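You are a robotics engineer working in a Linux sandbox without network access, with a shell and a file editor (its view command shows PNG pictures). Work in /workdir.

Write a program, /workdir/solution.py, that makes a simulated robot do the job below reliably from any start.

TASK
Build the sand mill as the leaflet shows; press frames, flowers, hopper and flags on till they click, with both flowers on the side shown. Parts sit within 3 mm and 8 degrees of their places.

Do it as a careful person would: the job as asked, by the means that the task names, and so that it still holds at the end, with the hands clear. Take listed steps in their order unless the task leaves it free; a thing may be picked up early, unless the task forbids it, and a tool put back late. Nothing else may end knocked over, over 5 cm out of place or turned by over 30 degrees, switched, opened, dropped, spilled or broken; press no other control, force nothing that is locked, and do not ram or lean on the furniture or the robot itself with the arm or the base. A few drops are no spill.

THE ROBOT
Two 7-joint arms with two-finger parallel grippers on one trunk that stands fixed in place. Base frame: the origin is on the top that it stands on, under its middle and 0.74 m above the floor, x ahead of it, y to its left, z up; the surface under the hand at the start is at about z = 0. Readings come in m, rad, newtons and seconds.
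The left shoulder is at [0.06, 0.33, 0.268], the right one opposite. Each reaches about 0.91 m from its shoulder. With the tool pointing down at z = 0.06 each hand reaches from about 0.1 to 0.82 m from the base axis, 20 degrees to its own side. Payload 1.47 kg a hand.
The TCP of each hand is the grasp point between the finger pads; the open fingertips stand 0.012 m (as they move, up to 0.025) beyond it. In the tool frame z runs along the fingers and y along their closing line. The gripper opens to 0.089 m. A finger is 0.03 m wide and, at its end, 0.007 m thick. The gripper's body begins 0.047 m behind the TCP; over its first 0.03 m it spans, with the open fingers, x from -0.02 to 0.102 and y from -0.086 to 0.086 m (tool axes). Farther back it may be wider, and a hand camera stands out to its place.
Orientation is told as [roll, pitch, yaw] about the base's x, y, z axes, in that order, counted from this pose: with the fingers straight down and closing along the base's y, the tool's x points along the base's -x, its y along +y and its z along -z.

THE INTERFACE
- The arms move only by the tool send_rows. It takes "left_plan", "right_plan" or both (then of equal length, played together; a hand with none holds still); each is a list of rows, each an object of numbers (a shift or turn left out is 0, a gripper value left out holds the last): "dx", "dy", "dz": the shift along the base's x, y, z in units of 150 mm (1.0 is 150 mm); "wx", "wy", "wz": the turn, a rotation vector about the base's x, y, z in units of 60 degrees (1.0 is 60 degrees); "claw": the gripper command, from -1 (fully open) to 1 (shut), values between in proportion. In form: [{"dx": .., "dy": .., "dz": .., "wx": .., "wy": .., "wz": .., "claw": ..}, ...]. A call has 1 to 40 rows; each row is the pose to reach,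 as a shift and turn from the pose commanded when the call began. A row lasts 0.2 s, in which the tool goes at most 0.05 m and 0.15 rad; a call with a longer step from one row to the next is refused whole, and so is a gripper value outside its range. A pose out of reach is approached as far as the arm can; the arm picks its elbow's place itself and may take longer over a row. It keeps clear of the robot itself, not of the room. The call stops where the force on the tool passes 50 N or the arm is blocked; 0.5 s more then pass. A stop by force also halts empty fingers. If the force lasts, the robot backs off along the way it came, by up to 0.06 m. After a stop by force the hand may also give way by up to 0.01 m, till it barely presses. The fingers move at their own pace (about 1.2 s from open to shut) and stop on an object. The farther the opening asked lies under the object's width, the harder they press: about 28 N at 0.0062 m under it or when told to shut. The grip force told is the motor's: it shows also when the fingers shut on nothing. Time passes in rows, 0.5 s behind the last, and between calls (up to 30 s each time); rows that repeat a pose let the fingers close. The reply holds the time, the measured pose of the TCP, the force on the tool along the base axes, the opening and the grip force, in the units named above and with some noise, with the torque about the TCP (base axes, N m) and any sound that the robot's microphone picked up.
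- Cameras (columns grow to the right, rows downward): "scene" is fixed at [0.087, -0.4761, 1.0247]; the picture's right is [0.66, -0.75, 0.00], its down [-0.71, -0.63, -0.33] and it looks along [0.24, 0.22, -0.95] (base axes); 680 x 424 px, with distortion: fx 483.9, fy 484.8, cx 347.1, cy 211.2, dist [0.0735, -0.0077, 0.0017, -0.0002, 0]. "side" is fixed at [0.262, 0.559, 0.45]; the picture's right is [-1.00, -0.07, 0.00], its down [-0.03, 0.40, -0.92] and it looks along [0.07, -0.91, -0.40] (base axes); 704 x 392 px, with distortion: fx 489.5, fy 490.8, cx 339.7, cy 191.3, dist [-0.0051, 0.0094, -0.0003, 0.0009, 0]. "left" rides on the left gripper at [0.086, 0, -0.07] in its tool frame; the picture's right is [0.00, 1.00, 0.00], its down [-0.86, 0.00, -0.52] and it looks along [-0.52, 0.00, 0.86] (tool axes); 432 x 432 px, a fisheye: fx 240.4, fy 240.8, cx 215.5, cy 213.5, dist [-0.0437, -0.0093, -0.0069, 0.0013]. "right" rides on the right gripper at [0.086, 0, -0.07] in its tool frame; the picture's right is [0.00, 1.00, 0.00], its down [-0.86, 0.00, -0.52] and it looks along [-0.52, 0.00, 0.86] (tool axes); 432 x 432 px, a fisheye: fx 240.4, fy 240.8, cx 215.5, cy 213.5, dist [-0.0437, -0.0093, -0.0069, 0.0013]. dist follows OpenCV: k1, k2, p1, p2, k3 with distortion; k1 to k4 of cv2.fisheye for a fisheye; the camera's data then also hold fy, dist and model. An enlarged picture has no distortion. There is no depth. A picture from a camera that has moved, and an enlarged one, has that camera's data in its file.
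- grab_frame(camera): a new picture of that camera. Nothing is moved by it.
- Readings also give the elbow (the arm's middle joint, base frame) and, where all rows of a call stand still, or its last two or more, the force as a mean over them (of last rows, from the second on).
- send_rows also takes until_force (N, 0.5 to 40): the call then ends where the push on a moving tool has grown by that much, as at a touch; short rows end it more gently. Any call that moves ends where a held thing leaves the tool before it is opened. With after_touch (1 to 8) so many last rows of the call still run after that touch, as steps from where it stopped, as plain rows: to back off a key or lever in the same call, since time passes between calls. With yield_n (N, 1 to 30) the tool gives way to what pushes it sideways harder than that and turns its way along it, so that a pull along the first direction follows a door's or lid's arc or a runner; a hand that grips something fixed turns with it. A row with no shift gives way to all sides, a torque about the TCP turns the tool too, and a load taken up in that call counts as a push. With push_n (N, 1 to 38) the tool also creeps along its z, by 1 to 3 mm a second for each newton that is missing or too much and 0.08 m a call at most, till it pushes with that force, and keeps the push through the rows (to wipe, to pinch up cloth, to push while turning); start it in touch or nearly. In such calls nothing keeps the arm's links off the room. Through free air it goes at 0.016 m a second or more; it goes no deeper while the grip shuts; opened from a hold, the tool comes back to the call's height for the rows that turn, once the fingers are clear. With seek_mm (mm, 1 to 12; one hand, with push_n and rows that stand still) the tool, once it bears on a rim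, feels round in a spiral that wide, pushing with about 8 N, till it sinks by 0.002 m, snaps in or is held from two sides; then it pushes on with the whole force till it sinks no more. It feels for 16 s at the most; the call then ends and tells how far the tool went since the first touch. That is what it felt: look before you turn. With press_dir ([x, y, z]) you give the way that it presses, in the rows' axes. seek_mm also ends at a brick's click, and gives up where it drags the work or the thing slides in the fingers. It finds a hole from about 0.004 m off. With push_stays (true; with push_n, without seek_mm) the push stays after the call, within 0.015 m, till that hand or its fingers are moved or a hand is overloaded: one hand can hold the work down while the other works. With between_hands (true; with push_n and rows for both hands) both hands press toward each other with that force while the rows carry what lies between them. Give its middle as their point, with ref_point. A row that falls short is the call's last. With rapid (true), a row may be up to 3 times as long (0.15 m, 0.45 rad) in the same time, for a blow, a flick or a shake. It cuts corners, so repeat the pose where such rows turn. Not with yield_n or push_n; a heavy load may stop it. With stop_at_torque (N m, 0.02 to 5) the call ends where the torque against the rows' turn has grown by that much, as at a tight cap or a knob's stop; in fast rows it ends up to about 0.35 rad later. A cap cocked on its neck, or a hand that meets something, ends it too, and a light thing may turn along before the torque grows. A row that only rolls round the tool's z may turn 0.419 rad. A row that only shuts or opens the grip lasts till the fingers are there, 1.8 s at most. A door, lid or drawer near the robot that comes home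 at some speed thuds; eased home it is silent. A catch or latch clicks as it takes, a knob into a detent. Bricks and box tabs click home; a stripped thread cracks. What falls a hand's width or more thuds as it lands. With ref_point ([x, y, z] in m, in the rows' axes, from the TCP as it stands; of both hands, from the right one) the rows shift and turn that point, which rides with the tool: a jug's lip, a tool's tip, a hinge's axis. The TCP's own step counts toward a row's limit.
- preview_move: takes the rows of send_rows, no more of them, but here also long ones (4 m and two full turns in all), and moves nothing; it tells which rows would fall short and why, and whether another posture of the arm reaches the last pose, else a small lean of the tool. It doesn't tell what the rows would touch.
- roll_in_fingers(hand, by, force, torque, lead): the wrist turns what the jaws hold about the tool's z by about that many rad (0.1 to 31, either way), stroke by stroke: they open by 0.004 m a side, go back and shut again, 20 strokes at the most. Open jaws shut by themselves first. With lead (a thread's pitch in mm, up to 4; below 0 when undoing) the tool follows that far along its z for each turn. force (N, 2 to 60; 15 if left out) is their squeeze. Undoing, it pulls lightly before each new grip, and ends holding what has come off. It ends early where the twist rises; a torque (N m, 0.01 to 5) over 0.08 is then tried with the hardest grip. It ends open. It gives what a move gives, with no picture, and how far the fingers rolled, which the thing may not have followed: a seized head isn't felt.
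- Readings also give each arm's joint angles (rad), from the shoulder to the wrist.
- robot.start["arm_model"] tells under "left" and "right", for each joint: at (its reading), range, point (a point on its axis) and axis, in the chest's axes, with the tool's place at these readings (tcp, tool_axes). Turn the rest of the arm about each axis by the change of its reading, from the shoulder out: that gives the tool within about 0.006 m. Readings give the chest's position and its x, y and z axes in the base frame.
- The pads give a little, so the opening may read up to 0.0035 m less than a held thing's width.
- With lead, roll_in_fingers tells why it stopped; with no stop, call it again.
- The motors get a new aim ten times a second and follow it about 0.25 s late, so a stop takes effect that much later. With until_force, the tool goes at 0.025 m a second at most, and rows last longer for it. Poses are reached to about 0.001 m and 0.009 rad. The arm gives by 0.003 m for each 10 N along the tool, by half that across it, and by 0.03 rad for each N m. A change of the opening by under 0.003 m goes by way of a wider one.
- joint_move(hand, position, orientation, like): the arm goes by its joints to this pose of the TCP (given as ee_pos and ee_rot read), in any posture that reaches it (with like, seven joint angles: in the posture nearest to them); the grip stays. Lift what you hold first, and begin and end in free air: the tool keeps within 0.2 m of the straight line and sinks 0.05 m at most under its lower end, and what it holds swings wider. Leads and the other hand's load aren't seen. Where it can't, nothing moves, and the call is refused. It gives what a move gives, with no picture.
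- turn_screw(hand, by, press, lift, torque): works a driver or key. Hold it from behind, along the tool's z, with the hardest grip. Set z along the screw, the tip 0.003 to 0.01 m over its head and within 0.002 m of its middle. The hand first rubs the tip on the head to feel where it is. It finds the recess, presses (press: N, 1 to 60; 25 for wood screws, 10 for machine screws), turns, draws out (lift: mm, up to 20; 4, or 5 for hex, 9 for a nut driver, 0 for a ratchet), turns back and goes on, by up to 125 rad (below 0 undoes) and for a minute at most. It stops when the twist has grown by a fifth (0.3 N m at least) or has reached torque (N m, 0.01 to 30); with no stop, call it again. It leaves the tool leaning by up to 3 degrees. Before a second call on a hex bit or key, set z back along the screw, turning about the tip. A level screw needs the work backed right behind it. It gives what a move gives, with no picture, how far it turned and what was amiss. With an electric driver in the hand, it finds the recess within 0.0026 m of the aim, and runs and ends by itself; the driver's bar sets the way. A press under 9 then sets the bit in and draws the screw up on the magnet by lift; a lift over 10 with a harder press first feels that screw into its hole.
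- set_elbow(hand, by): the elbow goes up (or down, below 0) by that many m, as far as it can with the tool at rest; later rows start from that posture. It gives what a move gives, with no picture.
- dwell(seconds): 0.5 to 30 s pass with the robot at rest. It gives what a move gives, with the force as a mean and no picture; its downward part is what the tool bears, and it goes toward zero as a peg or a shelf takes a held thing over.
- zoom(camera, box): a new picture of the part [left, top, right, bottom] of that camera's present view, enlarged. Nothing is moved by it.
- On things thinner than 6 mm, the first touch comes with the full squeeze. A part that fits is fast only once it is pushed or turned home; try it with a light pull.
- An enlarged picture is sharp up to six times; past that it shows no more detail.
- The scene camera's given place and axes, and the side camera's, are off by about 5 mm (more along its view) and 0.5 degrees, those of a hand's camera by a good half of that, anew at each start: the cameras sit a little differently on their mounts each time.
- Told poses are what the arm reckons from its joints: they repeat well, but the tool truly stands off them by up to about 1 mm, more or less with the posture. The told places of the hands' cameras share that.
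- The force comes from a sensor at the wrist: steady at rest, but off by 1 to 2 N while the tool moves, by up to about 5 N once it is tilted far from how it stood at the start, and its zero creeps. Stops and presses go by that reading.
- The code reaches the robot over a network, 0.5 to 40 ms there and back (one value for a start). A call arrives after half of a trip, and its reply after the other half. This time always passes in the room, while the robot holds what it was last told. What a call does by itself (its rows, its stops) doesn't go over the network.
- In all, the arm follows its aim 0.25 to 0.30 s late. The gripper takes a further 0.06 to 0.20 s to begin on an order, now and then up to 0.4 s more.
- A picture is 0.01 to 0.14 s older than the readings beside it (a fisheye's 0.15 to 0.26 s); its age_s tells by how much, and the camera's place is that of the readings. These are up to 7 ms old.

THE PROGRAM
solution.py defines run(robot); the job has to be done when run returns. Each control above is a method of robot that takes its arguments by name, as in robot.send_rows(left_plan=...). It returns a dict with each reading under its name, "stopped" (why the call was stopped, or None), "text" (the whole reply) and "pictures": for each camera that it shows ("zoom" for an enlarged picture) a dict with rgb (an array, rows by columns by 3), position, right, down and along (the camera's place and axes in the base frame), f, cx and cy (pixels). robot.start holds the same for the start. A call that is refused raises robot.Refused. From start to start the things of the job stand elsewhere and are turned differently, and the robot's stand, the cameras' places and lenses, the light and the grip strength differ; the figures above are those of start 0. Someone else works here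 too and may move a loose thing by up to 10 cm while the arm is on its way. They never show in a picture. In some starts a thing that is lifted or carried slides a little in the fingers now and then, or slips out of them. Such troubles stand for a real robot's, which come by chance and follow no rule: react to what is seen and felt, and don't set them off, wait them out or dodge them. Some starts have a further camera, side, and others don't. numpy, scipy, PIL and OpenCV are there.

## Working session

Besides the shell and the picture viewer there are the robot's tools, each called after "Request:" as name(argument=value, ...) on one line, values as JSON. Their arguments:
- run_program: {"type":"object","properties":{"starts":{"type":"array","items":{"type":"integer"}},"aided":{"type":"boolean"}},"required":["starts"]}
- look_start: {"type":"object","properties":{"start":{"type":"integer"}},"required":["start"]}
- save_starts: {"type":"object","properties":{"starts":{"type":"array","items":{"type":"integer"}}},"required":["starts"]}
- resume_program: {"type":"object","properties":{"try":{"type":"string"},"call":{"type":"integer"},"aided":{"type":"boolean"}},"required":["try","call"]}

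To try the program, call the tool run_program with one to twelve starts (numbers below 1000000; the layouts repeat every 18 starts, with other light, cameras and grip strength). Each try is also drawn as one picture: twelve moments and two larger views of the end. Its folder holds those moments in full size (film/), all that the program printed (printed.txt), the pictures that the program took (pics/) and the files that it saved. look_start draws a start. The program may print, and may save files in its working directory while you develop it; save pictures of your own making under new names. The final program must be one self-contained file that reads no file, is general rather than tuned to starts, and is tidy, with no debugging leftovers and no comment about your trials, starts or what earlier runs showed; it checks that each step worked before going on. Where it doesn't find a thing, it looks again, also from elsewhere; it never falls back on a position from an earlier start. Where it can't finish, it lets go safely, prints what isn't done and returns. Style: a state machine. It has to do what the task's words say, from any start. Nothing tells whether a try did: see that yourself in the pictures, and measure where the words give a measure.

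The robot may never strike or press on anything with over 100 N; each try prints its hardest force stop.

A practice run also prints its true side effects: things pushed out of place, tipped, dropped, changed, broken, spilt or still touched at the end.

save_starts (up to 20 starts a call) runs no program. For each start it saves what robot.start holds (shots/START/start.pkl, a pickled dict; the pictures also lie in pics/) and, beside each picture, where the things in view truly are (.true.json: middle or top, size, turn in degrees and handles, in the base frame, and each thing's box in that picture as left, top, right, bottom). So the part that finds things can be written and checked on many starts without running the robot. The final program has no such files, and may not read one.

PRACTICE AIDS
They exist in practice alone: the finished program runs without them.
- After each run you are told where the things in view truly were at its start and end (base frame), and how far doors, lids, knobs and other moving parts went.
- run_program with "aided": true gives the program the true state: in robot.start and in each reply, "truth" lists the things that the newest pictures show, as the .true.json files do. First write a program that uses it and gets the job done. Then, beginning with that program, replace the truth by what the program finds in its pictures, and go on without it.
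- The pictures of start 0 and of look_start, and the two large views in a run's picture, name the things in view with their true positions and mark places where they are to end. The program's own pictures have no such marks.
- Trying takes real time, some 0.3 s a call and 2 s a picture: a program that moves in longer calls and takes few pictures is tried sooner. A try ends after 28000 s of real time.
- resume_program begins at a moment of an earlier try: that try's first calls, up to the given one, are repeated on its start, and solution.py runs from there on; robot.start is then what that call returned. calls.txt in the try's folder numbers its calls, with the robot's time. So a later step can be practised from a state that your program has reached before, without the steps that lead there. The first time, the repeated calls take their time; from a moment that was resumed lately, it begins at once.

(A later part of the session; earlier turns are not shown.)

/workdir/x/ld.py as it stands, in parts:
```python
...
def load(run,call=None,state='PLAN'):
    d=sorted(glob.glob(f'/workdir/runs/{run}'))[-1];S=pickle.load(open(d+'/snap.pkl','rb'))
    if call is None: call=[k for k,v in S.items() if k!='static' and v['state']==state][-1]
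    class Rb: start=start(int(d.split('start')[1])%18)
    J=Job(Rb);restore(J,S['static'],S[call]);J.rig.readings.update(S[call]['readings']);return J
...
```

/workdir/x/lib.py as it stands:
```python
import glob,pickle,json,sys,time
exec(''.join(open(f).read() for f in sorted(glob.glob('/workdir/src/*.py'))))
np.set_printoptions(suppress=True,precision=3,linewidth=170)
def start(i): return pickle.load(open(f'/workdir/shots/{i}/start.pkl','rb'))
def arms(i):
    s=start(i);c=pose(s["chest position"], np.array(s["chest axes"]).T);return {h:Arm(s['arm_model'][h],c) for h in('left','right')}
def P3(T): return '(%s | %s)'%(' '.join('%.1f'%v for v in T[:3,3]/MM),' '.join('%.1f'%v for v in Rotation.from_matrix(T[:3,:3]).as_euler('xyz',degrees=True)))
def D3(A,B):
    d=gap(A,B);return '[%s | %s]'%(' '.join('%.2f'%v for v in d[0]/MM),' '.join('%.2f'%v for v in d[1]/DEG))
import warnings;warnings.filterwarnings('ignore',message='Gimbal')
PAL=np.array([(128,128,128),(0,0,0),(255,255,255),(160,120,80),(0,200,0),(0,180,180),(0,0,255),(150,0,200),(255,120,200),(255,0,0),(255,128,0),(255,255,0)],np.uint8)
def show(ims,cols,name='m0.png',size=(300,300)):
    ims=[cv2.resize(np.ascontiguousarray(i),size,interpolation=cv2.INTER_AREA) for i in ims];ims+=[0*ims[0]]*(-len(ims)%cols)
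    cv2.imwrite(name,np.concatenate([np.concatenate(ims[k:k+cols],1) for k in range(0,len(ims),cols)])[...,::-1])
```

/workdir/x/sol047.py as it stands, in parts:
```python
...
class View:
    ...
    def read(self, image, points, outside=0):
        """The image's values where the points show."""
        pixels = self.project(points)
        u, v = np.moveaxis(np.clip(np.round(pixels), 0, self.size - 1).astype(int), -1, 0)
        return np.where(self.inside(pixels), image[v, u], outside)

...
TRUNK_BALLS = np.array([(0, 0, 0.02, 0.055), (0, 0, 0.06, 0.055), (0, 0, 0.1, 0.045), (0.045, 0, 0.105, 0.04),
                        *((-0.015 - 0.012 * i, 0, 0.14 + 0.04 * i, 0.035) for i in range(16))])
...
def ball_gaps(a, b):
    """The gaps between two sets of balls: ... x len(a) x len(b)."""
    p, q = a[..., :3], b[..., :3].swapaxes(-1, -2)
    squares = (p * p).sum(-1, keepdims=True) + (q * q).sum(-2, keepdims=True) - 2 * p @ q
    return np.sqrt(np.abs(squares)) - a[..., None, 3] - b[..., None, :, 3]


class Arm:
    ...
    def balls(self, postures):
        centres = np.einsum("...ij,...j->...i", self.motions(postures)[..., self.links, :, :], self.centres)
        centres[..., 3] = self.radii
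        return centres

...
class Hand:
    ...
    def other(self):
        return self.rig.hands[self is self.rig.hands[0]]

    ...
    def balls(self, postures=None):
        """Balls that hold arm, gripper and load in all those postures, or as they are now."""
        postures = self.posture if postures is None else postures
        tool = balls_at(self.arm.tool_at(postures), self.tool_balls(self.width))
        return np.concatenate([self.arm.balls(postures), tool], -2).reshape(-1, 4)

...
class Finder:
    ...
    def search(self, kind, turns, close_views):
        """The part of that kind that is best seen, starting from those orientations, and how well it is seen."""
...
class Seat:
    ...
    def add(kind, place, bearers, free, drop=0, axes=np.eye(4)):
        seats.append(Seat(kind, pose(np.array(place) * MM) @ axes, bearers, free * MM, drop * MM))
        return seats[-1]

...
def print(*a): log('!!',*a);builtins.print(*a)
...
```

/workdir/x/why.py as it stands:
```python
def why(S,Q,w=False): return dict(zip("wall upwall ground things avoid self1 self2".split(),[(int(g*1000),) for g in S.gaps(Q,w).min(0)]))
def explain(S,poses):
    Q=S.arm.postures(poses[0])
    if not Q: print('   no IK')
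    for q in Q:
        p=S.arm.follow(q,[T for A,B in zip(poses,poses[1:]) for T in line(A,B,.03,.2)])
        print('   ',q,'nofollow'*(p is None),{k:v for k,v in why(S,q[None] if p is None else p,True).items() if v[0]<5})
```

Request:
run_program(starts=[108,114,116,119,124,125,109,110,113,118,121,122])

```text
start 108: the program ran to its end; ended at 1077 s after 708 calls; force stops 0; side effects: none; picture: runs/047_start108/film.png
truly, at the start (base frame, m): green mill base middle [0.351, -0.245, 0.014], turned -89.0 degrees; white mill floor middle [0.265, -0.455, 0.008], turned -90.0 degrees; purple mill roof middle [0.382, -0.444, 0.008], turned 57.0 degrees; yellow mill wheel middle [0.153, -0.165, 0.031], turned 173.0 degrees; orange mill wheel middle [0.269, 0.059, 0.023], turned 180.0 degrees; red toy spade middle [0.39, -0.562, 0.053], turned -90.0 degrees; blue toy rake middle [0.39, -0.628, 0.048], turned -90.0 degrees; white sieve middle [0.208, -0.321, 0.014], turned -178.0 degrees; tall blue frame middle [0.395, 0.04, 0.055], turned -90.0 degrees; short teal frame middle [0.395, -0.01, 0.046], turned -90.0 degrees; tall blue frame middle [0.395, -0.06, 0.055], turned -90.0 degrees; short teal frame middle [0.395, -0.11, 0.046], turned -90.0 degrees; pink flower middle [0.327, -0.595, 0.03], turned -84.0 degrees; yellow flag middle [0.21, -0.372, 0.005], turned 18.0 degrees; pink flower middle [0.27, -0.612, 0.03], turned -90.0 degrees; yellow flag middle [0.307, -0.336, 0.007], turned -8.0 degrees
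truly, at the end (base frame, m): green mill base middle [0.353, -0.246, 0.014], turned -88.0 degrees; white mill floor middle [0.353, -0.246, 0.104], turned 92.0 degrees; purple mill roof middle [0.352, -0.246, 0.178], turned 92.0 degrees; yellow mill wheel middle [0.354, -0.253, 0.056], turned -177.0 degrees; orange mill wheel middle [0.353, -0.253, 0.139], turned -178.0 degrees; red toy spade middle [0.391, -0.183, 0.053], turned -88.0 degrees; blue toy rake middle [0.396, -0.307, 0.048], turned 96.0 degrees; white sieve middle [0.352, -0.246, 0.226], turned 123.0 degrees; tall blue frame middle [0.355, -0.276, 0.055], turned -88.0 degrees; short teal frame middle [0.354, -0.276, 0.138], turned -88.0 degrees; tall blue frame middle [0.352, -0.216, 0.055], turned -87.0 degrees; short teal frame middle [0.352, -0.216, 0.138], turned -88.0 degrees; pink flower middle [0.355, -0.293, 0.139], turned -178.0 degrees; yellow flag middle [0.361, -0.204, 0.214], turned -88.0 degrees; pink flower middle [0.356, -0.293, 0.056], turned -177.0 degrees; yellow flag middle [0.364, -0.288, 0.214], turned -87.0 degrees

start 114: the program ran to its end; ended at 1259 s after 815 calls; force stops 0; side effects: none; picture: runs/047_start114/film.png
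truly, at the start (base frame, m): green mill base middle [0.263, -0.118, 0.014], turned -180.0 degrees; white mill floor middle [0.188, -0.308, 0.008], turned -146.0 degrees; purple mill roof middle [0.355, -0.303, 0.008], turned -91.0 degrees; yellow mill wheel middle [0.183, 0.015, 0.031], turned -143.0 degrees; orange mill wheel middle [0.214, 0.15, 0.023], turned -155.0 degrees; red toy spade middle [0.39, -0.412, 0.053], turned -90.0 degrees; blue toy rake middle [0.39, -0.478, 0.048], turned -90.0 degrees; white sieve middle [0.425, -0.094, 0.014], turned -1.0 degrees; tall blue frame middle [0.395, 0.19, 0.055], turned -90.0 degrees; short teal frame middle [0.395, 0.14, 0.046], turned -90.0 degrees; tall blue frame middle [0.395, 0.09, 0.055], turned -90.0 degrees; short teal frame middle [0.395, 0.04, 0.046], turned -90.0 degrees; pink flower middle [0.286, -0.423, 0.03], turned -91.0 degrees; yellow flag middle [0.208, -0.501, 0.004], turned 6.0 degrees; pink flower middle [0.27, -0.478, 0.03], turned -88.0 degrees; yellow flag middle [0.508, -0.532, 0.004], turned -76.0 degrees
truly, at the end (base frame, m): green mill base middle [0.319, -0.117, 0.014], turned -90.0 degrees; white mill floor middle [0.318, -0.117, 0.104], turned 90.0 degrees; purple mill roof middle [0.317, -0.118, 0.178], turned -90.0 degrees; yellow mill wheel middle [0.318, -0.124, 0.056], turned 180.0 degrees; orange mill wheel middle [0.318, -0.123, 0.139], turned -180.0 degrees; red toy spade middle [0.359, -0.055, 0.053], turned -92.0 degrees; blue toy rake middle [0.358, -0.178, 0.048], turned 89.0 degrees; white sieve middle [0.317, -0.117, 0.226], turned 3.0 degrees; tall blue frame middle [0.319, -0.087, 0.055], turned -90.0 degrees; short teal frame middle [0.318, -0.087, 0.138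], turned -90.0 degrees; tall blue frame middle [0.319, -0.147, 0.055], turned -90.0 degrees; short teal frame middle [0.318, -0.147, 0.138], turned -90.0 degrees; pink flower middle [0.318, -0.164, 0.056], turned 0.0 degrees; yellow flag middle [0.327, -0.16, 0.214], turned -90.0 degrees; pink flower middle [0.318, -0.163, 0.139], turned 0.0 degrees; yellow flag middle [0.328, -0.076, 0.214], turned -91.0 degrees
PICK_UP: the left hand was stopped: stopped in row 1 (left hand): the held thing left the tool; the commanded pose is now the measured one
INSERT: the floor has turned in the fingers
HAND_OVER: the hands cannot meet with the flag
HAND_OVER: the hands cannot meet with the flag
HAND_OVER: the hands cannot meet with the flag
HAND_OVER: the left hand was stopped: out of reach

start 116: the program ran to its end; ended at 1152 s after 788 calls; force stops 0; side effects: none; picture: runs/047_start116/film.png
truly, at the start (base frame, m): green mill base middle [0.36, -0.091, 0.014], turned -142.0 degrees; white mill floor middle [0.297, -0.266, 0.008], turned -93.0 degrees; purple mill roof middle [0.149, -0.026, 0.008], turned 5.0 degrees; yellow mill wheel middle [0.282, 0.066, 0.031], turned -175.0 degrees; orange mill wheel middle [0.251, 0.262, 0.023], turned 157.0 degrees; red toy spade middle [0.39, -0.362, 0.053], turned -90.0 degrees; blue toy rake middle [0.39, -0.428, 0.048], turned -90.0 degrees; white sieve middle [0.503, 0.184, 0.014], turned -96.0 degrees; tall blue frame middle [0.395, 0.24, 0.055], turned -90.0 degrees; short teal frame middle [0.395, 0.19, 0.046], turned -90.0 degrees; tall blue frame middle [0.395, 0.14, 0.055], turned -90.0 degrees; short teal frame middle [0.395, 0.09, 0.046], turned -90.0 degrees; pink flower middle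 [0.285, -0.368, 0.03], turned -85.0 degrees; yellow flag middle [0.159, -0.237, 0.004], turned -164.0 degrees; pink flower middle [0.27, -0.428, 0.03], turned -90.0 degrees; yellow flag middle [0.232, -0.383, 0.016], turned -37.0 degrees
truly, at the end (base frame, m): green mill base middle [0.319, -0.092, 0.014], turned -90.0 degrees; white mill floor middle [0.319, -0.093, 0.104], turned -89.0 degrees; purple mill roof middle [0.319, -0.093, 0.178], turned -90.0 degrees; yellow mill wheel middle [0.32, -0.099, 0.056], turned -179.0 degrees; orange mill wheel middle [0.319, -0.099, 0.139], turned -180.0 degrees; red toy spade middle [0.359, -0.03, 0.053], turned -90.0 degrees; blue toy rake middle [0.36, -0.154, 0.048], turned 92.0 degrees; white sieve middle [0.32, -0.094, 0.226], turned -160.0 degrees; tall blue frame middle [0.319, -0.062, 0.055], turned -90.0 degrees; short teal frame middle [0.319, -0.063, 0.138], turned -90.0 degrees; tall blue frame middle [0.32, -0.123, 0.055], turned -90.0 degrees; short teal frame middle [0.32, -0.123, 0.138], turned -90.0 degrees; pink flower middle [0.32, -0.139, 0.056], turned 1.0 degrees; yellow flag middle [0.329, -0.052, 0.214], turned -91.0 degrees; pink flower middle [0.319, -0.139, 0.139], turned 180.0 degrees; yellow flag middle [0.33, -0.135, 0.214], turned -90.0 degrees

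start 119: the program ran to its end; ended at 1047 s after 727 calls; force stops 0; side effects: none; picture: runs/047_start119/film.png
truly, at the start (base frame, m): green mill base middle [0.315, -0.055, 0.014], turned -87.0 degrees; white mill floor middle [0.184, -0.162, 0.008], turned -100.0 degrees; purple mill roof middle [0.357, -0.218, 0.008], turned -6.0 degrees; yellow mill wheel middle [0.291, 0.095, 0.031], turned -175.0 degrees; orange mill wheel middle [0.215, 0.213, 0.023], turned -160.0 degrees; red toy spade middle [0.39, -0.362, 0.053], turned -90.0 degrees; blue toy rake middle [0.39, -0.428, 0.048], turned -90.0 degrees; white sieve middle [0.436, -0.136, 0.014], turned -66.0 degrees; tall blue frame middle [0.395, 0.24, 0.055], turned -90.0 degrees; short teal frame middle [0.395, 0.19, 0.046], turned -90.0 degrees; tall blue frame middle [0.395, 0.14, 0.055], turned -90.0 degrees; short teal frame middle [0.395, 0.09, 0.046], turned -90.0 degrees; pink flower middle [0.31, -0.366, 0.03], turned -105.0 degrees; yellow flag middle [0.488, -0.081, 0.004], turned -30.0 degrees; pink flower middle [0.27, -0.428, 0.03], turned -90.0 degrees; yellow flag middle [0.3, -0.254, 0.004], turned 38.0 degrees
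truly, at the end (base frame, m): green mill base middle [0.314, -0.054, 0.014], turned -87.0 degrees; white mill floor middle [0.314, -0.054, 0.104], turned -86.0 degrees; purple mill roof middle [0.314, -0.054, 0.178], turned -86.0 degrees; yellow mill wheel middle [0.315, -0.06, 0.056], turned -177.0 degrees; orange mill wheel middle [0.315, -0.06, 0.139], turned -176.0 degrees; red toy spade middle [0.351, 0.011, 0.053], turned -87.0 degrees; blue toy rake middle [0.358, -0.114, 0.048], turned 95.0 degrees; white sieve middle [0.314, -0.055, 0.226], turned -42.0 degrees; tall blue frame middle [0.313, -0.024, 0.055], turned -87.0 degrees; short teal frame middle [0.316, -0.084, 0.138], turned -86.0 degrees; tall blue frame middle [0.316, -0.084, 0.055], turned -87.0 degrees; short teal frame middle [0.312, -0.024, 0.138], turned -86.0 degrees; pink flower middle [0.317, -0.1, 0.056], turned 3.0 degrees; yellow flag middle [0.321, -0.012, 0.214], turned -86.0 degrees; pink flower middle [0.317, -0.1, 0.139], turned 8.0 degrees; yellow flag middle [0.327, -0.095, 0.214], turned -85.0 degrees
INSERT: the right arm was stopped: stopped (right hand): the arm was blocked (forearm on something outside); the commanded pose is now the measured one

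start 124: the program ran to its end; ended at 1145 s after 771 calls; force stops 0; side effects: none; picture: runs/047_start124/film.png
truly, at the start (base frame, m): green mill base middle [0.306, -0.065, 0.014], turned -70.0 degrees; white mill floor middle [0.18, -0.265, 0.008], turned -18.0 degrees; purple mill roof middle [0.356, -0.246, 0.008], turned -83.0 degrees; yellow mill wheel middle [0.224, 0.114, 0.031], turned -172.0 degrees; orange mill wheel middle [0.213, 0.244, 0.023], turned -150.0 degrees; red toy spade middle [0.39, -0.362, 0.053], turned -90.0 degrees; blue toy rake middle [0.39, -0.428, 0.048], turned -90.0 degrees; white sieve middle [0.458, -0.042, 0.014], turned -76.0 degrees; tall blue frame middle [0.395, 0.24, 0.055], turned -90.0 degrees; short teal frame middle [0.395, 0.19, 0.046], turned -90.0 degrees; tall blue frame middle [0.395, 0.14, 0.055], turned -90.0 degrees; short teal frame middle [0.395, 0.09, 0.046], turned -90.0 degrees; pink flower middle [0.27, -0.362, 0.03], turned -90.0 degrees; yellow flag middle [0.276, -0.218, 0.015], turned 169.0 degrees; pink flower middle [0.325, -0.413, 0.03], turned -85.0 degrees; yellow flag middle [0.364, -0.305, 0.015], turned 113.0 degrees
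truly, at the end (base frame, m): green mill base middle [0.318, -0.063, 0.014], turned -90.0 degrees; white mill floor middle [0.317, -0.063, 0.104], turned -89.0 degrees; purple mill roof middle [0.317, -0.063, 0.178], turned -90.0 degrees; yellow mill wheel middle [0.318, -0.069, 0.056], turned -179.0 degrees; orange mill wheel middle [0.318, -0.07, 0.139], turned -179.0 degrees; red toy spade middle [0.358, -0.001, 0.053], turned -90.0 degrees; blue toy rake middle [0.358, -0.125, 0.048], turned 93.0 degrees; white sieve middle [0.317, -0.063, 0.226], turned -59.0 degrees; tall blue frame middle [0.318, -0.033, 0.055], turned -89.0 degrees; short teal frame middle [0.317, -0.033, 0.138], turned -89.0 degrees; tall blue frame middle [0.318, -0.093, 0.055], turned -89.0 degrees; short teal frame middle [0.318, -0.093, 0.138], turned -89.0 degrees; pink flower middle [0.318, -0.109, 0.056], turned 1.0 degrees; yellow flag middle [0.327, -0.021, 0.214], turned -90.0 degrees; pink flower middle [0.318, -0.11, 0.139], turned 1.0 degrees; yellow flag middle [0.328, -0.105, 0.214], turned -88.0 degrees
PICK_UP: seen from close by, the flag needs another grasp
PICK_UP: seen from close by, the flag needs another grasp
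HAND_OVER: the flag has turned in the fingers

start 125: the program ran to its end; ended at 1446 s after 996 calls; force stops 0; side effects: none; picture: runs/047_start125/film.png
truly, at the start (base frame, m): green mill base middle [0.292, -0.051, 0.014], turned -88.0 degrees; white mill floor middle [0.167, -0.23, 0.008], turned -84.0 degrees; purple mill roof middle [0.319, -0.253, 0.008], turned -92.0 degrees; yellow mill wheel middle [0.155, 0.106, 0.031], turned 160.0 degrees; orange mill wheel middle [0.169, 0.23, 0.023], turned -175.0 degrees; red toy spade middle [0.34, -0.362, 0.053], turned -90.0 degrees; blue toy rake middle [0.34, -0.428, 0.048], turned -90.0 degrees; white sieve middle [0.126, -0.062, 0.014], turned -16.0 degrees; tall blue frame middle [0.345, 0.24, 0.055], turned -90.0 degrees; short teal frame middle [0.345, 0.19, 0.046], turned -90.0 degrees; tall blue frame middle [0.345, 0.14, 0.055], turned -90.0 degrees; short teal frame middle [0.345, 0.09, 0.046], turned -90.0 degrees; pink flower middle [0.22, -0.362, 0.03], turned -90.0 degrees; yellow flag middle [0.412, -0.126, 0.004], turned -164.0 degrees; pink flower middle [0.287, -0.417, 0.03], turned -64.0 degrees; yellow flag middle [0.259, -0.198, 0.004], turned -53.0 degrees
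truly, at the end (base frame, m): green mill base middle [0.291, -0.052, 0.014], turned -88.0 degrees; white mill floor middle [0.292, -0.051, 0.104], turned -88.0 degrees; purple mill roof middle [0.292, -0.051, 0.178], turned -87.0 degrees; yellow mill wheel middle [0.292, -0.059, 0.056], turned -177.0 degrees; orange mill wheel middle [0.292, -0.057, 0.139], turned -179.0 degrees; red toy spade middle [0.329, 0.011, 0.053], turned -88.0 degrees; blue toy rake middle [0.334, -0.112, 0.048], turned 92.0 degrees; white sieve middle [0.292, -0.05, 0.226], turned -29.0 degrees; tall blue frame middle [0.292, -0.082, 0.055], turned -88.0 degrees; short teal frame middle [0.293, -0.081, 0.138], turned -88.0 degrees; tall blue frame middle [0.29, -0.021, 0.055], turned -88.0 degrees; short teal frame middle [0.291, -0.022, 0.138], turned -87.0 degrees; pink flower middle [0.294, -0.099, 0.056], turned 3.0 degrees; yellow flag middle [0.3, -0.009, 0.214], turned -88.0 degrees; pink flower middle [0.293, -0.098, 0.139], turned 1.0 degrees; yellow flag middle [0.304, -0.093, 0.214], turned -87.0 degrees
INSERT: the left hand was stopped: out of reach
INSERT: the rake caught on its way in
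INSERT: the rake caught on its way in
INSERT: the rake caught on its way in
PRESS_HOME: no room to work for the left hand
PRESS_HOME: no room to work for the left hand
PRESS_HOME: no room to work for the left hand
PRESS_HOME: no room to work for the left hand
PRESS_HOME: no room to work for the left hand
PRESS_HOME: no room to work for the left hand
PRESS_HOME: no room to work for the left hand
PRESS_HOME: no room to work for the left hand
PRESS_HOME: no room to work for the left hand
PRESS_HOME: no room to work for the left hand
Not done: 2 of the joints did not click

start 109: the program ran to its end; ended at 1206 s after 809 calls; force stops 0; side effects: none; picture: runs/047_start109/film.png
truly, at the start (base frame, m): green mill base middle [0.303, -0.041, 0.014], turned 179.0 degrees; white mill floor middle [0.267, -0.201, 0.008], turned -83.0 degrees; purple mill roof middle [0.367, -0.206, 0.008], turned -84.0 degrees; yellow mill wheel middle [0.189, 0.115, 0.031], turned 164.0 degrees; orange mill wheel middle [0.26, 0.306, 0.023], turned -159.0 degrees; red toy spade middle [0.39, -0.312, 0.053], turned -90.0 degrees; blue toy rake middle [0.39, -0.378, 0.048], turned -90.0 degrees; white sieve middle [0.431, 0.052, 0.014], turned -86.0 degrees; tall blue frame middle [0.395, 0.29, 0.055], turned -90.0 degrees; short teal frame middle [0.395, 0.24, 0.046], turned -90.0 degrees; tall blue frame middle [0.395, 0.19, 0.055], turned -90.0 degrees; short teal frame middle [0.395, 0.14, 0.046], turned -90.0 degrees; pink flower middle [0.341, -0.34, 0.03], turned -70.0 degrees; yellow flag middle [0.214, -0.2, 0.01], turned -35.0 degrees; pink flower middle [0.274, -0.369, 0.03], turned -101.0 degrees; yellow flag middle [0.179, -0.065, 0.004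], turned -32.0 degrees
truly, at the end (base frame, m): green mill base middle [0.319, -0.038, 0.014], turned -90.0 degrees; white mill floor middle [0.319, -0.038, 0.104], turned -90.0 degrees; purple mill roof middle [0.319, -0.037, 0.178], turned -90.0 degrees; yellow mill wheel middle [0.32, -0.044, 0.056], turned -180.0 degrees; orange mill wheel middle [0.319, -0.044, 0.139], turned -180.0 degrees; red toy spade middle [0.359, 0.024, 0.053], turned -90.0 degrees; blue toy rake middle [0.36, -0.1, 0.048], turned 90.0 degrees; white sieve middle [0.319, -0.037, 0.226], turned -112.0 degrees; tall blue frame middle [0.319, -0.008, 0.055], turned -90.0 degrees; short teal frame middle [0.318, -0.008, 0.138], turned -89.0 degrees; tall blue frame middle [0.32, -0.068, 0.055], turned -90.0 degrees; short teal frame middle [0.319, -0.068, 0.138], turned -90.0 degrees; pink flower middle [0.32, -0.084, 0.139], turned 2.0 degrees; yellow flag middle [0.329, 0.004, 0.214], turned -94.0 degrees; pink flower middle [0.32, -0.084, 0.056], turned -180.0 degrees; yellow flag middle [0.329, -0.079, 0.214], turned -90.0 degrees
PICK_UP: the roof is not where it was expected
INSERT: the left arm arrived in a posture that leaves it no room

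start 110: the program ran to its end; ended at 1265 s after 747 calls; force stops 0; side effects: none; picture: runs/047_start110/film.png
truly, at the start (base frame, m): green mill base middle [0.257, 0.012, 0.014], turned 3.0 degrees; white mill floor middle [0.108, -0.07, 0.008], turned -113.0 degrees; purple mill roof middle [0.308, -0.175, 0.008], turned -117.0 degrees; yellow mill wheel middle [0.215, 0.161, 0.031], turned 160.0 degrees; orange mill wheel middle [0.195, 0.294, 0.023], turned 180.0 degrees; red toy spade middle [0.34, -0.312, 0.053], turned -90.0 degrees; blue toy rake middle [0.34, -0.378, 0.048], turned -90.0 degrees; white sieve middle [0.401, -0.039, 0.014], turned -159.0 degrees; tall blue frame middle [0.345, 0.29, 0.055], turned -90.0 degrees; short teal frame middle [0.345, 0.24, 0.046], turned -90.0 degrees; tall blue frame middle [0.345, 0.19, 0.055], turned -90.0 degrees; short teal frame middle [0.345, 0.14, 0.046], turned -90.0 degrees; pink flower middle [0.22, -0.312, 0.03], turned -90.0 degrees; yellow flag middle [0.157, -0.413, 0.004], turned -8.0 degrees; pink flower middle [0.29, -0.362, 0.03], turned -78.0 degrees; yellow flag middle [0.487, -0.331, 0.004], turned 18.0 degrees
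truly, at the end (base frame, m): green mill base middle [0.299, 0.013, 0.014], turned -90.0 degrees; white mill floor middle [0.298, 0.013, 0.104], turned -89.0 degrees; purple mill roof middle [0.297, 0.012, 0.178], turned -89.0 degrees; yellow mill wheel middle [0.298, 0.006, 0.056], turned -179.0 degrees; orange mill wheel middle [0.298, 0.006, 0.139], turned -179.0 degrees; red toy spade middle [0.339, 0.075, 0.053], turned -90.0 degrees; blue toy rake middle [0.339, -0.049, 0.048], turned 93.0 degrees; white sieve middle [0.401, -0.039, 0.014], turned -159.0 degrees; tall blue frame middle [0.299, -0.017, 0.055], turned -89.0 degrees; short teal frame middle [0.298, -0.017, 0.138], turned -89.0 degrees; tall blue frame middle [0.298, 0.043, 0.055], turned -89.0 degrees; short teal frame middle [0.297, 0.043, 0.138], turned -90.0 degrees; pink flower middle [0.299, -0.034, 0.056], turned 1.0 degrees; yellow flag middle [0.156, -0.413, 0.004], turned -7.0 degrees; pink flower middle [0.299, -0.034, 0.139], turned -179.0 degrees; yellow flag middle [0.308, -0.03, 0.214], turned -90.0 degrees
PICK_UP: the left hand was stopped: out of reach
PICK_UP: the left hand was stopped: out of reach
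PICK_UP: the left hand was stopped: out of reach
PICK_UP: the left hand was stopped: out of reach
PICK_UP: the left hand was stopped: out of reach
PICK_UP: the left hand was stopped: out of reach
PICK_UP: the left hand was stopped: out of reach
PICK_UP: the left hand was stopped: out of reach
PICK_UP: the left hand was stopped: out of reach
PICK_UP: the left hand was stopped: out of reach
PICK_UP: the left hand was stopped: out of reach
PICK_UP: the left hand was stopped: out of reach
PICK_UP: the left hand was stopped: out of reach
PICK_UP: the left hand was stopped: out of reach
Not done: the flag is not in its place
Not done: the sieve is not in its place
Not done: 2 of the joints did not click

start 113: the program ran to its end; ended at 1491 s after 957 calls; force stops 0; side effects: none; picture: runs/047_start113/film.png
truly, at the start (base frame, m): green mill base middle [0.244, -0.053, 0.014], turned -96.0 degrees; white mill floor middle [0.422, -0.047, 0.008], turned 60.0 degrees; purple mill roof middle [0.349, -0.215, 0.008], turned 68.0 degrees; yellow mill wheel middle [0.245, 0.138, 0.031], turned -176.0 degrees; orange mill wheel middle [0.207, 0.263, 0.023], turned 179.0 degrees; red toy spade middle [0.39, -0.312, 0.053], turned -90.0 degrees; blue toy rake middle [0.39, -0.378, 0.048], turned -90.0 degrees; white sieve middle [0.408, 0.075, 0.014], turned 53.0 degrees; tall blue frame middle [0.395, 0.29, 0.055], turned -90.0 degrees; short teal frame middle [0.395, 0.24, 0.046], turned -90.0 degrees; tall blue frame middle [0.395, 0.19, 0.055], turned -90.0 degrees; short teal frame middle [0.395, 0.14, 0.046], turned -90.0 degrees; pink flower middle [0.329, -0.316, 0.03], turned -90.0 degrees; yellow flag middle [0.162, -0.279, 0.015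], turned -40.0 degrees; pink flower middle [0.27, -0.378, 0.03], turned -90.0 degrees; yellow flag middle [0.465, -0.133, 0.004], turned 37.0 degrees
truly, at the end (base frame, m): green mill base middle [0.297, -0.052, 0.014], turned -90.0 degrees; white mill floor middle [0.297, -0.052, 0.104], turned 90.0 degrees; purple mill roof middle [0.297, -0.051, 0.178], turned 90.0 degrees; yellow mill wheel middle [0.297, -0.058, 0.056], turned 180.0 degrees; orange mill wheel middle [0.297, -0.058, 0.139], turned -180.0 degrees; red toy spade middle [0.337, 0.01, 0.053], turned -90.0 degrees; blue toy rake middle [0.337, -0.113, 0.048], turned -89.0 degrees; white sieve middle [0.296, -0.051, 0.226], turned 23.0 degrees; tall blue frame middle [0.297, -0.022, 0.055], turned -90.0 degrees; short teal frame middle [0.297, -0.022, 0.138], turned -90.0 degrees; tall blue frame middle [0.297, -0.082, 0.055], turned -90.0 degrees; short teal frame middle [0.297, -0.082, 0.138], turned -90.0 degrees; pink flower middle [0.298, -0.099, 0.139], turned -177.0 degrees; yellow flag middle [0.307, -0.009, 0.214], turned -90.0 degrees; pink flower middle [0.297, -0.098, 0.056], turned 180.0 degrees; yellow flag middle [0.307, -0.093, 0.214], turned -90.0 degrees
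SURVEY: not found: hopper, teal frame, spade, rake
SURVEY: not found: spade, rake
SURVEY: not found: floor, flower, rake
INSERT: the right arm was stopped: stopped (right hand): the held thing left the tool; the commanded pose is now the measured one

start 118: the program ran to its end; ended at 792 s after 539 calls; force stops 0; side effects: none; picture: runs/047_start118/film.png
truly, at the start (base frame, m): green mill base middle [0.168, 0.019, 0.014], turned -3.0 degrees; white mill floor middle [0.095, -0.129, 0.008], turned 95.0 degrees; purple mill roof middle [0.316, -0.105, 0.008], turned 117.0 degrees; yellow mill wheel middle [0.197, 0.138, 0.031], turned 179.0 degrees; orange mill wheel middle [0.175, 0.32, 0.023], turned 175.0 degrees; red toy spade middle [0.29, -0.312, 0.053], turned -90.0 degrees; blue toy rake middle [0.29, -0.378, 0.048], turned -90.0 degrees; white sieve middle [0.306, 0.006, 0.014], turned -138.0 degrees; tall blue frame middle [0.295, 0.29, 0.055], turned -90.0 degrees; short teal frame middle [0.295, 0.24, 0.046], turned -90.0 degrees; tall blue frame middle [0.295, 0.19, 0.055], turned -90.0 degrees; short teal frame middle [0.295, 0.14, 0.046], turned -90.0 degrees; pink flower middle [0.195, -0.319, 0.03], turned -92.0 degrees; yellow flag middle [0.355, -0.452, 0.004], turned -85.0 degrees; pink flower middle [0.17, -0.378, 0.03], turned -90.0 degrees; yellow flag middle [0.09, -0.201, 0.013], turned -135.0 degrees
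truly, at the end (base frame, m): green mill base middle [0.322, -0.004, 0.014], turned -90.0 degrees; white mill floor middle [0.321, -0.005, 0.104], turned 90.0 degrees; purple mill roof middle [0.322, -0.005, 0.178], turned 90.0 degrees; yellow mill wheel middle [0.322, -0.011, 0.056], turned 0.0 degrees; orange mill wheel middle [0.321, -0.01, 0.139], turned -180.0 degrees; red toy spade middle [0.29, -0.312, 0.053], turned -90.0 degrees; blue toy rake middle [0.29, -0.378, 0.048], turned -90.0 degrees; white sieve middle [0.24, -0.248, 0.014], turned 132.0 degrees; tall blue frame middle [0.322, -0.035, 0.055], turned -90.0 degrees; short teal frame middle [0.321, 0.025, 0.138], turned -90.0 degrees; tall blue frame middle [0.322, 0.026, 0.055], turned -90.0 degrees; short teal frame middle [0.321, -0.035, 0.138], turned -90.0 degrees; pink flower middle [0.322, -0.051, 0.056], turned 0.0 degrees; yellow flag middle [0.355, -0.452, 0.004], turned -85.0 degrees; pink flower middle [0.17, -0.378, 0.03], turned -90.0 degrees; yellow flag middle [0.086, -0.205, 0.015], turned -135.0 degrees
PICK_UP: the left hand was stopped: out of reach
PICK_UP: the left hand was stopped: out of reach
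PICK_UP: the left hand was stopped: out of reach
PICK_UP: the left hand was stopped: out of reach
PICK_UP: the left hand was stopped: out of reach
PICK_UP: the left hand was stopped: out of reach
PICK_UP: the left hand was stopped: out of reach
PICK_UP: the left hand was stopped: out of reach
PICK_UP: the left hand was stopped: out of reach
PICK_UP: the left hand was stopped: out of reach
PICK_UP: the left hand was stopped: out of reach
PICK_UP: the left hand was stopped: out of reach
PICK_UP: the left hand was stopped: out of reach
PICK_UP: the left hand was stopped: out of reach
Not done: the flower is not in its place
Not done: the hopper is not in its place
Not done: the rake is not in its place
Not done: the spade is not in its place
Not done: the flag is not in its place
Not done: the flag is not in its place
Not done: the sieve is not in its place
Not done: 2 of the joints did not click

start 121: the program ran to its end; ended at 1607 s after 1033 calls; force stops 0; side effects: none; picture: runs/047_start121/film.png
truly, at the start (base frame, m): green mill base middle [0.32, -0.357, 0.014], turned -94.0 degrees; white mill floor middle [0.148, -0.475, 0.008], turned 156.0 degrees; purple mill roof middle [0.291, -0.567, 0.008], turned -83.0 degrees; yellow mill wheel middle [0.159, -0.251, 0.031], turned 176.0 degrees; orange mill wheel middle [0.187, -0.14, 0.023], turned -170.0 degrees; red toy spade middle [0.39, -0.662, 0.053], turned -90.0 degrees; blue toy rake middle [0.39, -0.728, 0.048], turned -90.0 degrees; white sieve middle [0.168, -0.38, 0.014], turned 22.0 degrees; tall blue frame middle [0.395, -0.06, 0.055], turned -90.0 degrees; short teal frame middle [0.395, -0.11, 0.046], turned -90.0 degrees; tall blue frame middle [0.395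, -0.16, 0.055], turned -90.0 degrees; short teal frame middle [0.395, -0.21, 0.046], turned -90.0 degrees; pink flower middle [0.34, -0.664, 0.03], turned -93.0 degrees; yellow flag middle [0.205, -0.652, 0.004], turned 100.0 degrees; pink flower middle [0.27, -0.728, 0.03], turned -90.0 degrees; yellow flag middle [0.153, -0.719, 0.004], turned 101.0 degrees
truly, at the end (base frame, m): green mill base middle [0.317, -0.356, 0.014], turned -93.0 degrees; white mill floor middle [0.317, -0.355, 0.104], turned 86.0 degrees; purple mill roof middle [0.317, -0.355, 0.178], turned -93.0 degrees; yellow mill wheel middle [0.317, -0.362, 0.056], turned 177.0 degrees; orange mill wheel middle [0.316, -0.36, 0.139], turned 177.0 degrees; red toy spade middle [0.361, -0.297, 0.053], turned -96.0 degrees; blue toy rake middle [0.354, -0.42, 0.048], turned 86.0 degrees; white sieve middle [0.317, -0.356, 0.226], turned 61.0 degrees; tall blue frame middle [0.316, -0.386, 0.055], turned -93.0 degrees; short teal frame middle [0.315, -0.385, 0.138], turned -93.0 degrees; tall blue frame middle [0.319, -0.326, 0.055], turned -93.0 degrees; short teal frame middle [0.319, -0.326, 0.138], turned -93.0 degrees; pink flower middle [0.315, -0.402, 0.056], turned 177.0 degrees; yellow flag middle [0.325, -0.398, 0.214], turned -93.0 degrees; pink flower middle [0.314, -0.4, 0.139], turned -3.0 degrees; yellow flag middle [0.329, -0.314, 0.214], turned -94.0 degrees
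INSPECT: the flower is not where it was expected
INSERT: the flag is not where it was expected
INSERT: the flag is not where it was expected
INSERT: the flag is not where it was expected
PUT_DOWN: the flag is not where it was expected
INSERT: the left hand was stopped: out of reach
RECOVER: the left hand was stopped: out of reach

start 122: the program ran to its end; ended at 1653 s after 1030 calls; force stops 0; side effects: none; picture: runs/047_start122/film.png
truly, at the start (base frame, m): green mill base middle [0.225, -0.044, 0.014], turned -56.0 degrees; white mill floor middle [-0.002, -0.116, 0.008], turned 21.0 degrees; purple mill roof middle [0.487, -0.303, 0.008], turned 70.0 degrees; yellow mill wheel middle [0.155, 0.144, 0.031], turned -152.0 degrees; orange mill wheel middle [0.244, 0.307, 0.023], turned 171.0 degrees; red toy spade middle [0.34, -0.312, 0.053], turned -90.0 degrees; blue toy rake middle [0.34, -0.378, 0.048], turned -90.0 degrees; white sieve middle [0.42, 0.03, 0.014], turned 63.0 degrees; tall blue frame middle [0.345, 0.29, 0.055], turned -90.0 degrees; short teal frame middle [0.345, 0.24, 0.046], turned -90.0 degrees; tall blue frame middle [0.345, 0.19, 0.055], turned -90.0 degrees; short teal frame middle [0.345, 0.14, 0.046], turned -90.0 degrees; pink flower middle [0.27, -0.317, 0.03], turned -81.0 degrees; yellow flag middle [0.515, -0.321, 0.01], turned -105.0 degrees; pink flower middle [0.22, -0.378, 0.03], turned -90.0 degrees; yellow flag middle [0.415, -0.208, 0.017], turned -157.0 degrees
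truly, at the end (base frame, m): green mill base middle [0.319, -0.042, 0.014], turned -90.0 degrees; white mill floor middle [0.319, -0.042, 0.104], turned 90.0 degrees; purple mill roof middle [0.319, -0.042, 0.178], turned -90.0 degrees; yellow mill wheel middle [0.319, -0.048, 0.056], turned -180.0 degrees; orange mill wheel middle [0.319, -0.049, 0.139], turned -180.0 degrees; red toy spade middle [0.34, -0.312, 0.053], turned -90.0 degrees; blue toy rake middle [0.34, -0.378, 0.048], turned -90.0 degrees; white sieve middle [0.42, 0.03, 0.014], turned 63.0 degrees; tall blue frame middle [0.319, -0.072, 0.055], turned -90.0 degrees; short teal frame middle [0.319, -0.072, 0.138], turned -90.0 degrees; tall blue frame middle [0.319, -0.012, 0.055], turned -90.0 degrees; short teal frame middle [0.319, -0.012, 0.138], turned -90.0 degrees; pink flower middle [0.319, -0.088, 0.056], turned -180.0 degrees; yellow flag middle [0.521, -0.368, 0.004], turned 100.0 degrees; pink flower middle [0.319, -0.089, 0.139], turned -178.0 degrees; yellow flag middle [0.415, -0.208, 0.017], turned -157.0 degrees
PICK_UP: the fingers met something on their way to the roof
PLAN: no way was found to fetch the hopper
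PLAN: no way was found to fetch the teal frame
PLAN: no way was found to fetch the teal frame
PLAN: no way was found to fetch the teal frame
PLAN: no way was found to fetch the teal frame
PLAN: no way was found to fetch the teal frame
PLAN: no way was found to fetch the teal frame
PLAN: no way was found to fetch the teal frame
PLAN: no way was found to fetch the teal frame
PLAN: no way was found to fetch the teal frame
PLAN: no way was found to fetch the teal frame
PLAN: no way was found to fetch the teal frame
PLAN: no way was found to fetch the teal frame
Not done: the teal frame is not in its place
Not done: the hopper is not in its place
Not done: the rake is not in its place
Not done: the spade is not in its place
Not done: the flag is not in its place
Not done: the flag is not in its place
Not done: the sieve is not in its place
Not done: 1 of the joints did not click
```

```bash
cd /workdir
for s in 108 114 116 119 124 109 113 121; do echo -n "$s "; grep "FINISH" runs/047_start$s/out.txt; done; for s in 110 118; do echo == $s; grep -B3 "^!! PICK_UP: the left hand was stopped: out" runs/047_start$s/out.txt | cut -c1-330 | head -14; done; cat /tmp/mc1.txt | wc -l; grep FAIL /tmp/mc1.txt
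```

```text
108 == 706 FINISH clicks 9
114 == 808 FINISH clicks 9
116 == 784 FINISH clicks 9
119 == 724 FINISH clicks 9
124 == 769 FINISH clicks 9
109 == 805 FINISH clicks 9
113 == 952 FINISH clicks 9
121 == 1029 FINISH clicks 9
== 110
  fit65 flag s 0.79 c 0.92 n 326 v2 (172.5 -441.5 6.6 | -111.2 84.0 -9.4) moved [1.0 0.7 0.8 | 0.4 -4.6 0.3]
   #640 t=967.5 cpu 0.6 send_rows  left (191.4 -396.9 65.1 | 2.0 -31.2 -134.5) F[-0.4, -0.7, 0.5] w38.8/0
   #641 t=970.6 cpu 0.0 send_rows until_force=4 left (179.8 -409.8 36.6 | 1.9 -31.2 -134.5) F[0.0, -0.5, 0.5] w38.8/0 left hand out of reach, approached as far as the arm can: row 13 (row 13: the arm would meet the robot's body; short by 0.004 m and 0.0 rad)
!! PICK_UP: the left hand was stopped: out of reach
--
  fit66 flag s 0.81 c 0.94 n 298 v2 (172.5 -441.6 5.9 | -101.9 81.7 0.1) moved [0.0 -0.1 0.2 | 0.3 -1.2 0.3]
   #649 t=991.4 cpu 0.8 send_rows  left (187.5 -384.9 64.3 | -1.8 30.9 46.1) F[-0.3, -0.5, 0.2] w38.8/0
   #650 t=993.4 cpu 0.0 send_rows until_force=4 left (182.0 -391.3 50.5 | -1.8 30.9 46.1) F[-0.4, -0.8, 0.5] w38.8/0 left hand out of reach, approached as far as the arm can: row 7 (row 7: the arm would meet the robot's body; short by 0.004 m and 0.0 rad)
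!! PICK_UP: the left hand was stopped: out of reach
--
  fit67 flag s 0.82 c 0.95 n 314 v2 (172.4 -441.8 5.9 | -103.3 82.5 -1.3) moved [-0.1 -0.2 0.2 | 0.1 -0.5 -0.0]
   #657 t=1010.8 cpu 0.9 send_rows  left (190.7 -397.7 65.8 | -1.5 31.0 45.9) F[-0.4, -0.7, 0.2] w38.8/0
   #658 t=1013.8 cpu 0.0 send_rows until_force=4 left (180.5 -409.5 39.9 | -1.5 31.0 45.9) F[-0.7, -0.8, 0.3] w38.8/0 left hand out of reach, approached as far as the arm can: row 12 (row 12: the arm would meet the robot's body; short by 0.005 m and 0.0 rad)
!! PICK_UP: the left hand was stopped: out of reach
== 118
   #465 t=678.8 cpu 0.0 joint_move  left (186.2 -366.9 121.0 | 0.9 -3.0 145.1) F[0.6, 0.4, 0.1] w52.8/0 q[1.16 1.28 1.00 0.50 -0.89 1.59 0.96] dq 0.15
   REFUSED joint_move joint_move was refused: it found no way there; nothing moved
   #466 t=680.0 cpu 0.0 send_rows  left (174.4 -375.2 113.1 | 0.3 -0.9 148.3) F[0.3, -0.2, 0.2] w52.8/0 left hand out of reach, approached as far as the arm can: row 1 (row 1: the arm would meet the other arm; short by 0.007 m and 0.035 rad)
!! PICK_UP: the left hand was stopped: out of reach
--
   REFUSED joint_move joint_move was refused: it found no way there; nothing moved
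   REFUSED joint_move joint_move was refused: it found no way there; nothing moved
   #469 t=690.6 cpu 0.1 send_rows  left (173.4 -376.0 113.5 | 0.3 -0.9 148.2) F[0.4, -0.1, 0.2] w52.8/0 left hand out of reach, approached as far as the arm can: row 1 (row 1: the arm would meet the other arm; short by 0.003 m and 0.017 rad)
!! PICK_UP: the left hand was stopped: out of reach
--
   REFUSED joint_move joint_move was refused: it found no way there; nothing moved
   REFUSED joint_move joint_move was refused: it found no way there; nothing moved
   #472 t=697.9 cpu 0.1 send_rows  left (173.3 -375.9 113.4 | 0.3 -0.9 148.2) F[0.3, -0.1, 0.2] w52.8/0 left hand out of reach, approached as far as the arm can: row 1 (row 1: the arm would meet the other arm; short by 0.004 m and 0.017 rad)
!! PICK_UP: the left hand was stopped: out of reach
76
58 044_start94:253 orange wheel (132.8 -316.6 24.0 | -90.0 0.0 50.7) site [ 0.25 -0.27] FAIL 204s
87 044_start94:460 rake (295.2 -394.8 3.8 | -90.0 -0.0 -25.9) site [ 0.25 -0.27] FAIL 185s
```

```bash
cd /workdir && cat > x/t5.py <<'EOF'
exec(open('x/ld.py').read())
seen=set()
for d in sorted(glob.glob('runs/0[34]*_start*')):
    L=open(d+'/out.txt').read().split('\n');run=d[5:]
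    for i,l in enumerate(L):
        if 'out of reach, app' in l:
            nxt=[m for m in L[i+1:i+4] if m.startswith('==')]
            if not nxt or 'RECOVER' not in nxt[0]: continue
            try: J=load(run,int(nxt[0].split()[1]))
            except Exception as e: continue
            h=J.hands['right hand out' in l];r=re.search(r'\(row \d+: ([^;]*)',l);r=r and r.group(1);q=h.posture;key=(run,r,tuple((q*3).round()))
            if key in seen: continue
            seen.add(key);B=h.balls();links=np.r_[h.arm.links,np.full(len(B)-len(h.arm.links),7)]
            def g(A,C,ia,ic): G=ball_gaps(A,C);a,c=np.unravel_index(G.argmin(),G.shape);return '%d(b%d l%d/%d)'%(G.min()*1000,ia[a],links[ia[a]],ic[c])
            ia=np.flatnonzero(links>=1);O=h.other.balls();i5=np.flatnonzero(links>=5);i2=np.flatnonzero(links<=2)
            print(run,nxt[0].split()[1],h.name,(r or '')[-26:],q.round(2),'trunk',g(B[ia],TRUNK_BALLS,ia,range(99)),'other',g(B[ia],O,ia,range(999)),'self',g(B[i5],B[i2],i5,i2))
EOF
OMP_NUM_THREADS=1 timeout 500 python3 x/t5.py
```

```text
044_start103 137 left ould meet the robot's body [ 1.22  0.91  0.03  1.23  0.48  1.25 -0.6 ] trunk 157(b14 l3/9) other 18(b29 l7/1) self 190(b18 l5/12)
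044_start91 684 right ould meet the robot's body [-0.87 -1.28  0.96  2.2   0.94  1.85  3.06] trunk 3(b14 l3/10) other 231(b18 l5/10) self 132(b18 l5/12)
044_start94 268 left m would meet the other arm [ 1.25  0.55  0.01  1.26  0.01  1.33 -0.34] trunk 180(b14 l3/11) other 3(b45 l7/9) self 190(b18 l5/12)Traceback (most recent call last):
  File "/workdir/x/t5.py", line 4, in <module>
    L=open(d+'/out.txt').read().split('\n');run=d[5:]
      ~~~~^^^^^^^^^^^^^^
FileNotFoundError: [Errno 2] No such file or directory: 'runs/045_start0/out.txt'
```

```bash
cd /workdir && grep -n -B12 -A3 "^!! INSERT: the right arm was" runs/047_start119/out.txt | cut -c1-260; grep -n -B8 -m1 "^!! PICK_UP: the left" runs/047_start118/out.txt | cut -c1-200
```

```text
291-   #298 t=414.1 cpu 0.0 joint_move  left (356.8 -218.5 82.3 | 0.2 -0.2 173.6) F[0.5, -0.1, 1.1] w73.5/0 q[1.08 0.67 -0.01 1.52 0.01 0.95 0.95] dq 0.01
292-  fit29 roof s 0.76 c 0.88 n 702 v2 (357.0 -219.0 -0.0 | -0.0 0.0 -6.3) moved [0.2 -0.7 -0.0 | 0.0 0.0 0.1]
293-   #302 t=417.1 cpu 0.9 send_rows  left (357.2 -218.8 62.4 | 0.1 -0.2 173.7) F[0.5, 0.1, 0.9] w73.5/0
294-   #303 t=420.5 cpu 0.0 send_rows until_force=4 left (357.1 -218.9 22.6 | 0.1 -0.2 173.7) F[0.5, 0.4, 0.8] w73.5/0
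295-   #304 t=422.6 cpu 0.0 send_rows  left (357.0 -218.9 22.7 | 0.2 -0.2 173.7) F[0.4, 0.2, 0.9] w58.0/28
296-   #305 t=424.2 cpu 0.0 send_rows  left (357.1 -218.9 47.4 | 0.2 -0.2 173.7) F[0.4, 0.4, 0.1] w58.0/28
297-   #306 t=425.1 cpu 0.0 send_rows  left (356.8 -218.4 81.6 | 0.1 -0.2 173.7) F[0.6, 0.3, 0.2] w58.0/27
298-== 306 INSERT clicks 2
299-   #307 t=427.4 cpu 0.6 joint_move  left (381.5 -132.2 238.0 | 0.2 8.0 130.4) F[0.5, 0.1, 0.5] w58.0/27 q[0.96 0.20 0.01 1.80 -0.01 1.00 0.11] dq 0.04
300-   #308 t=428.9 cpu 0.0 joint_move  left (313.1 -54.0 245.3 | -0.1 -0.3 93.2) F[0.7, 0.1, 0.3] w58.0/28 q[0.93 -0.04 0.06 2.04 -0.00 1.15 -0.53] dq 0.06
301-   #309 t=433.3 cpu 1.2 joint_move  right (199.8 -246.1 414.4 | 6.9 2.8 -130.7) F[0.2, 0.3, 0.2] w62.8/0 q[-0.01 -1.11 0.23 2.25 0.15 1.87 -0.70] dq 0.04
302-   #310 t=436.5 cpu 0.0 joint_move  right (105.3 -213.8 454.8 | -15.0 -22.9 -3.6) F[0.3, 0.1, 0.4] w62.8/0 q[0.59 -1.09 0.43 2.08 -0.10 2.06 -2.26] dq 0.64 LIKE [ 0.23 -1.3   0.47  2.07  0.01  2.06 -2.9 ] the right forearm leant on something, up to 36 N st
303:!! INSERT: the right arm was stopped: stopped (right hand): the arm was blocked (forearm on something outside); the commanded pose is now the measured one
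304-== 310 RECOVER clicks 2
305-   #311 t=437.3 cpu 0.0 send_rows  left (313.5 -54.4 244.9 | -0.1 -0.3 93.3) F[0.6, 0.3, 0.2] w58.0/27 stops so far: 1
306-== 311 INSERT clicks 2
451-   REFUSED joint_move joint_move was refused: it found no way there; nothing moved
452-   #463 t=676.0 cpu 0.0 joint_move  left (230.8 -324.4 158.9 | 5.6 -9.6 130.5) F[0.8, -0.2, 0.1] w52.8/0 q[0.97 1.22 1.11 0.59 -0.82 1.70 0.66] dq 0.10
453-   REFUSED joint_move joint_move was refused: it found no way there; nothing moved
454-   #464 t=677.8 cpu 0.0 joint_move  left (201.3 -354.6 133.3 | 2.0 -5.5 140.4) F[0.3, 0.0, 0.1] w52.8/0 q[1.12 1.28 1.03 0.48 -0.87 1.64 0.84] dq 0.14
455-   REFUSED joint_move joint_move was refused: it found no way there; nothing moved
456-   #465 t=678.8 cpu 0.0 joint_move  left (186.2 -366.9 121.0 | 0.9 -3.0 145.1) F[0.6, 0.4, 0.1] w52.8/0 q[1.16 1.28 1.00 0.50 -0.89 1.59 0.96] dq 0.15
457-   REFUSED joint_move joint_move was refused: it found no way there; nothing moved
458-   #466 t=680.0 cpu 0.0 send_rows  left (174.4 -375.2 113.1 | 0.3 -0.9 148.3) F[0.3, -0.2, 0.2] w52.8/0 left hand out of reach, approached as far as the arm can: row 1 (row 1: the arm would meet t
459:!! PICK_UP: the left hand was stopped: out of reach
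```

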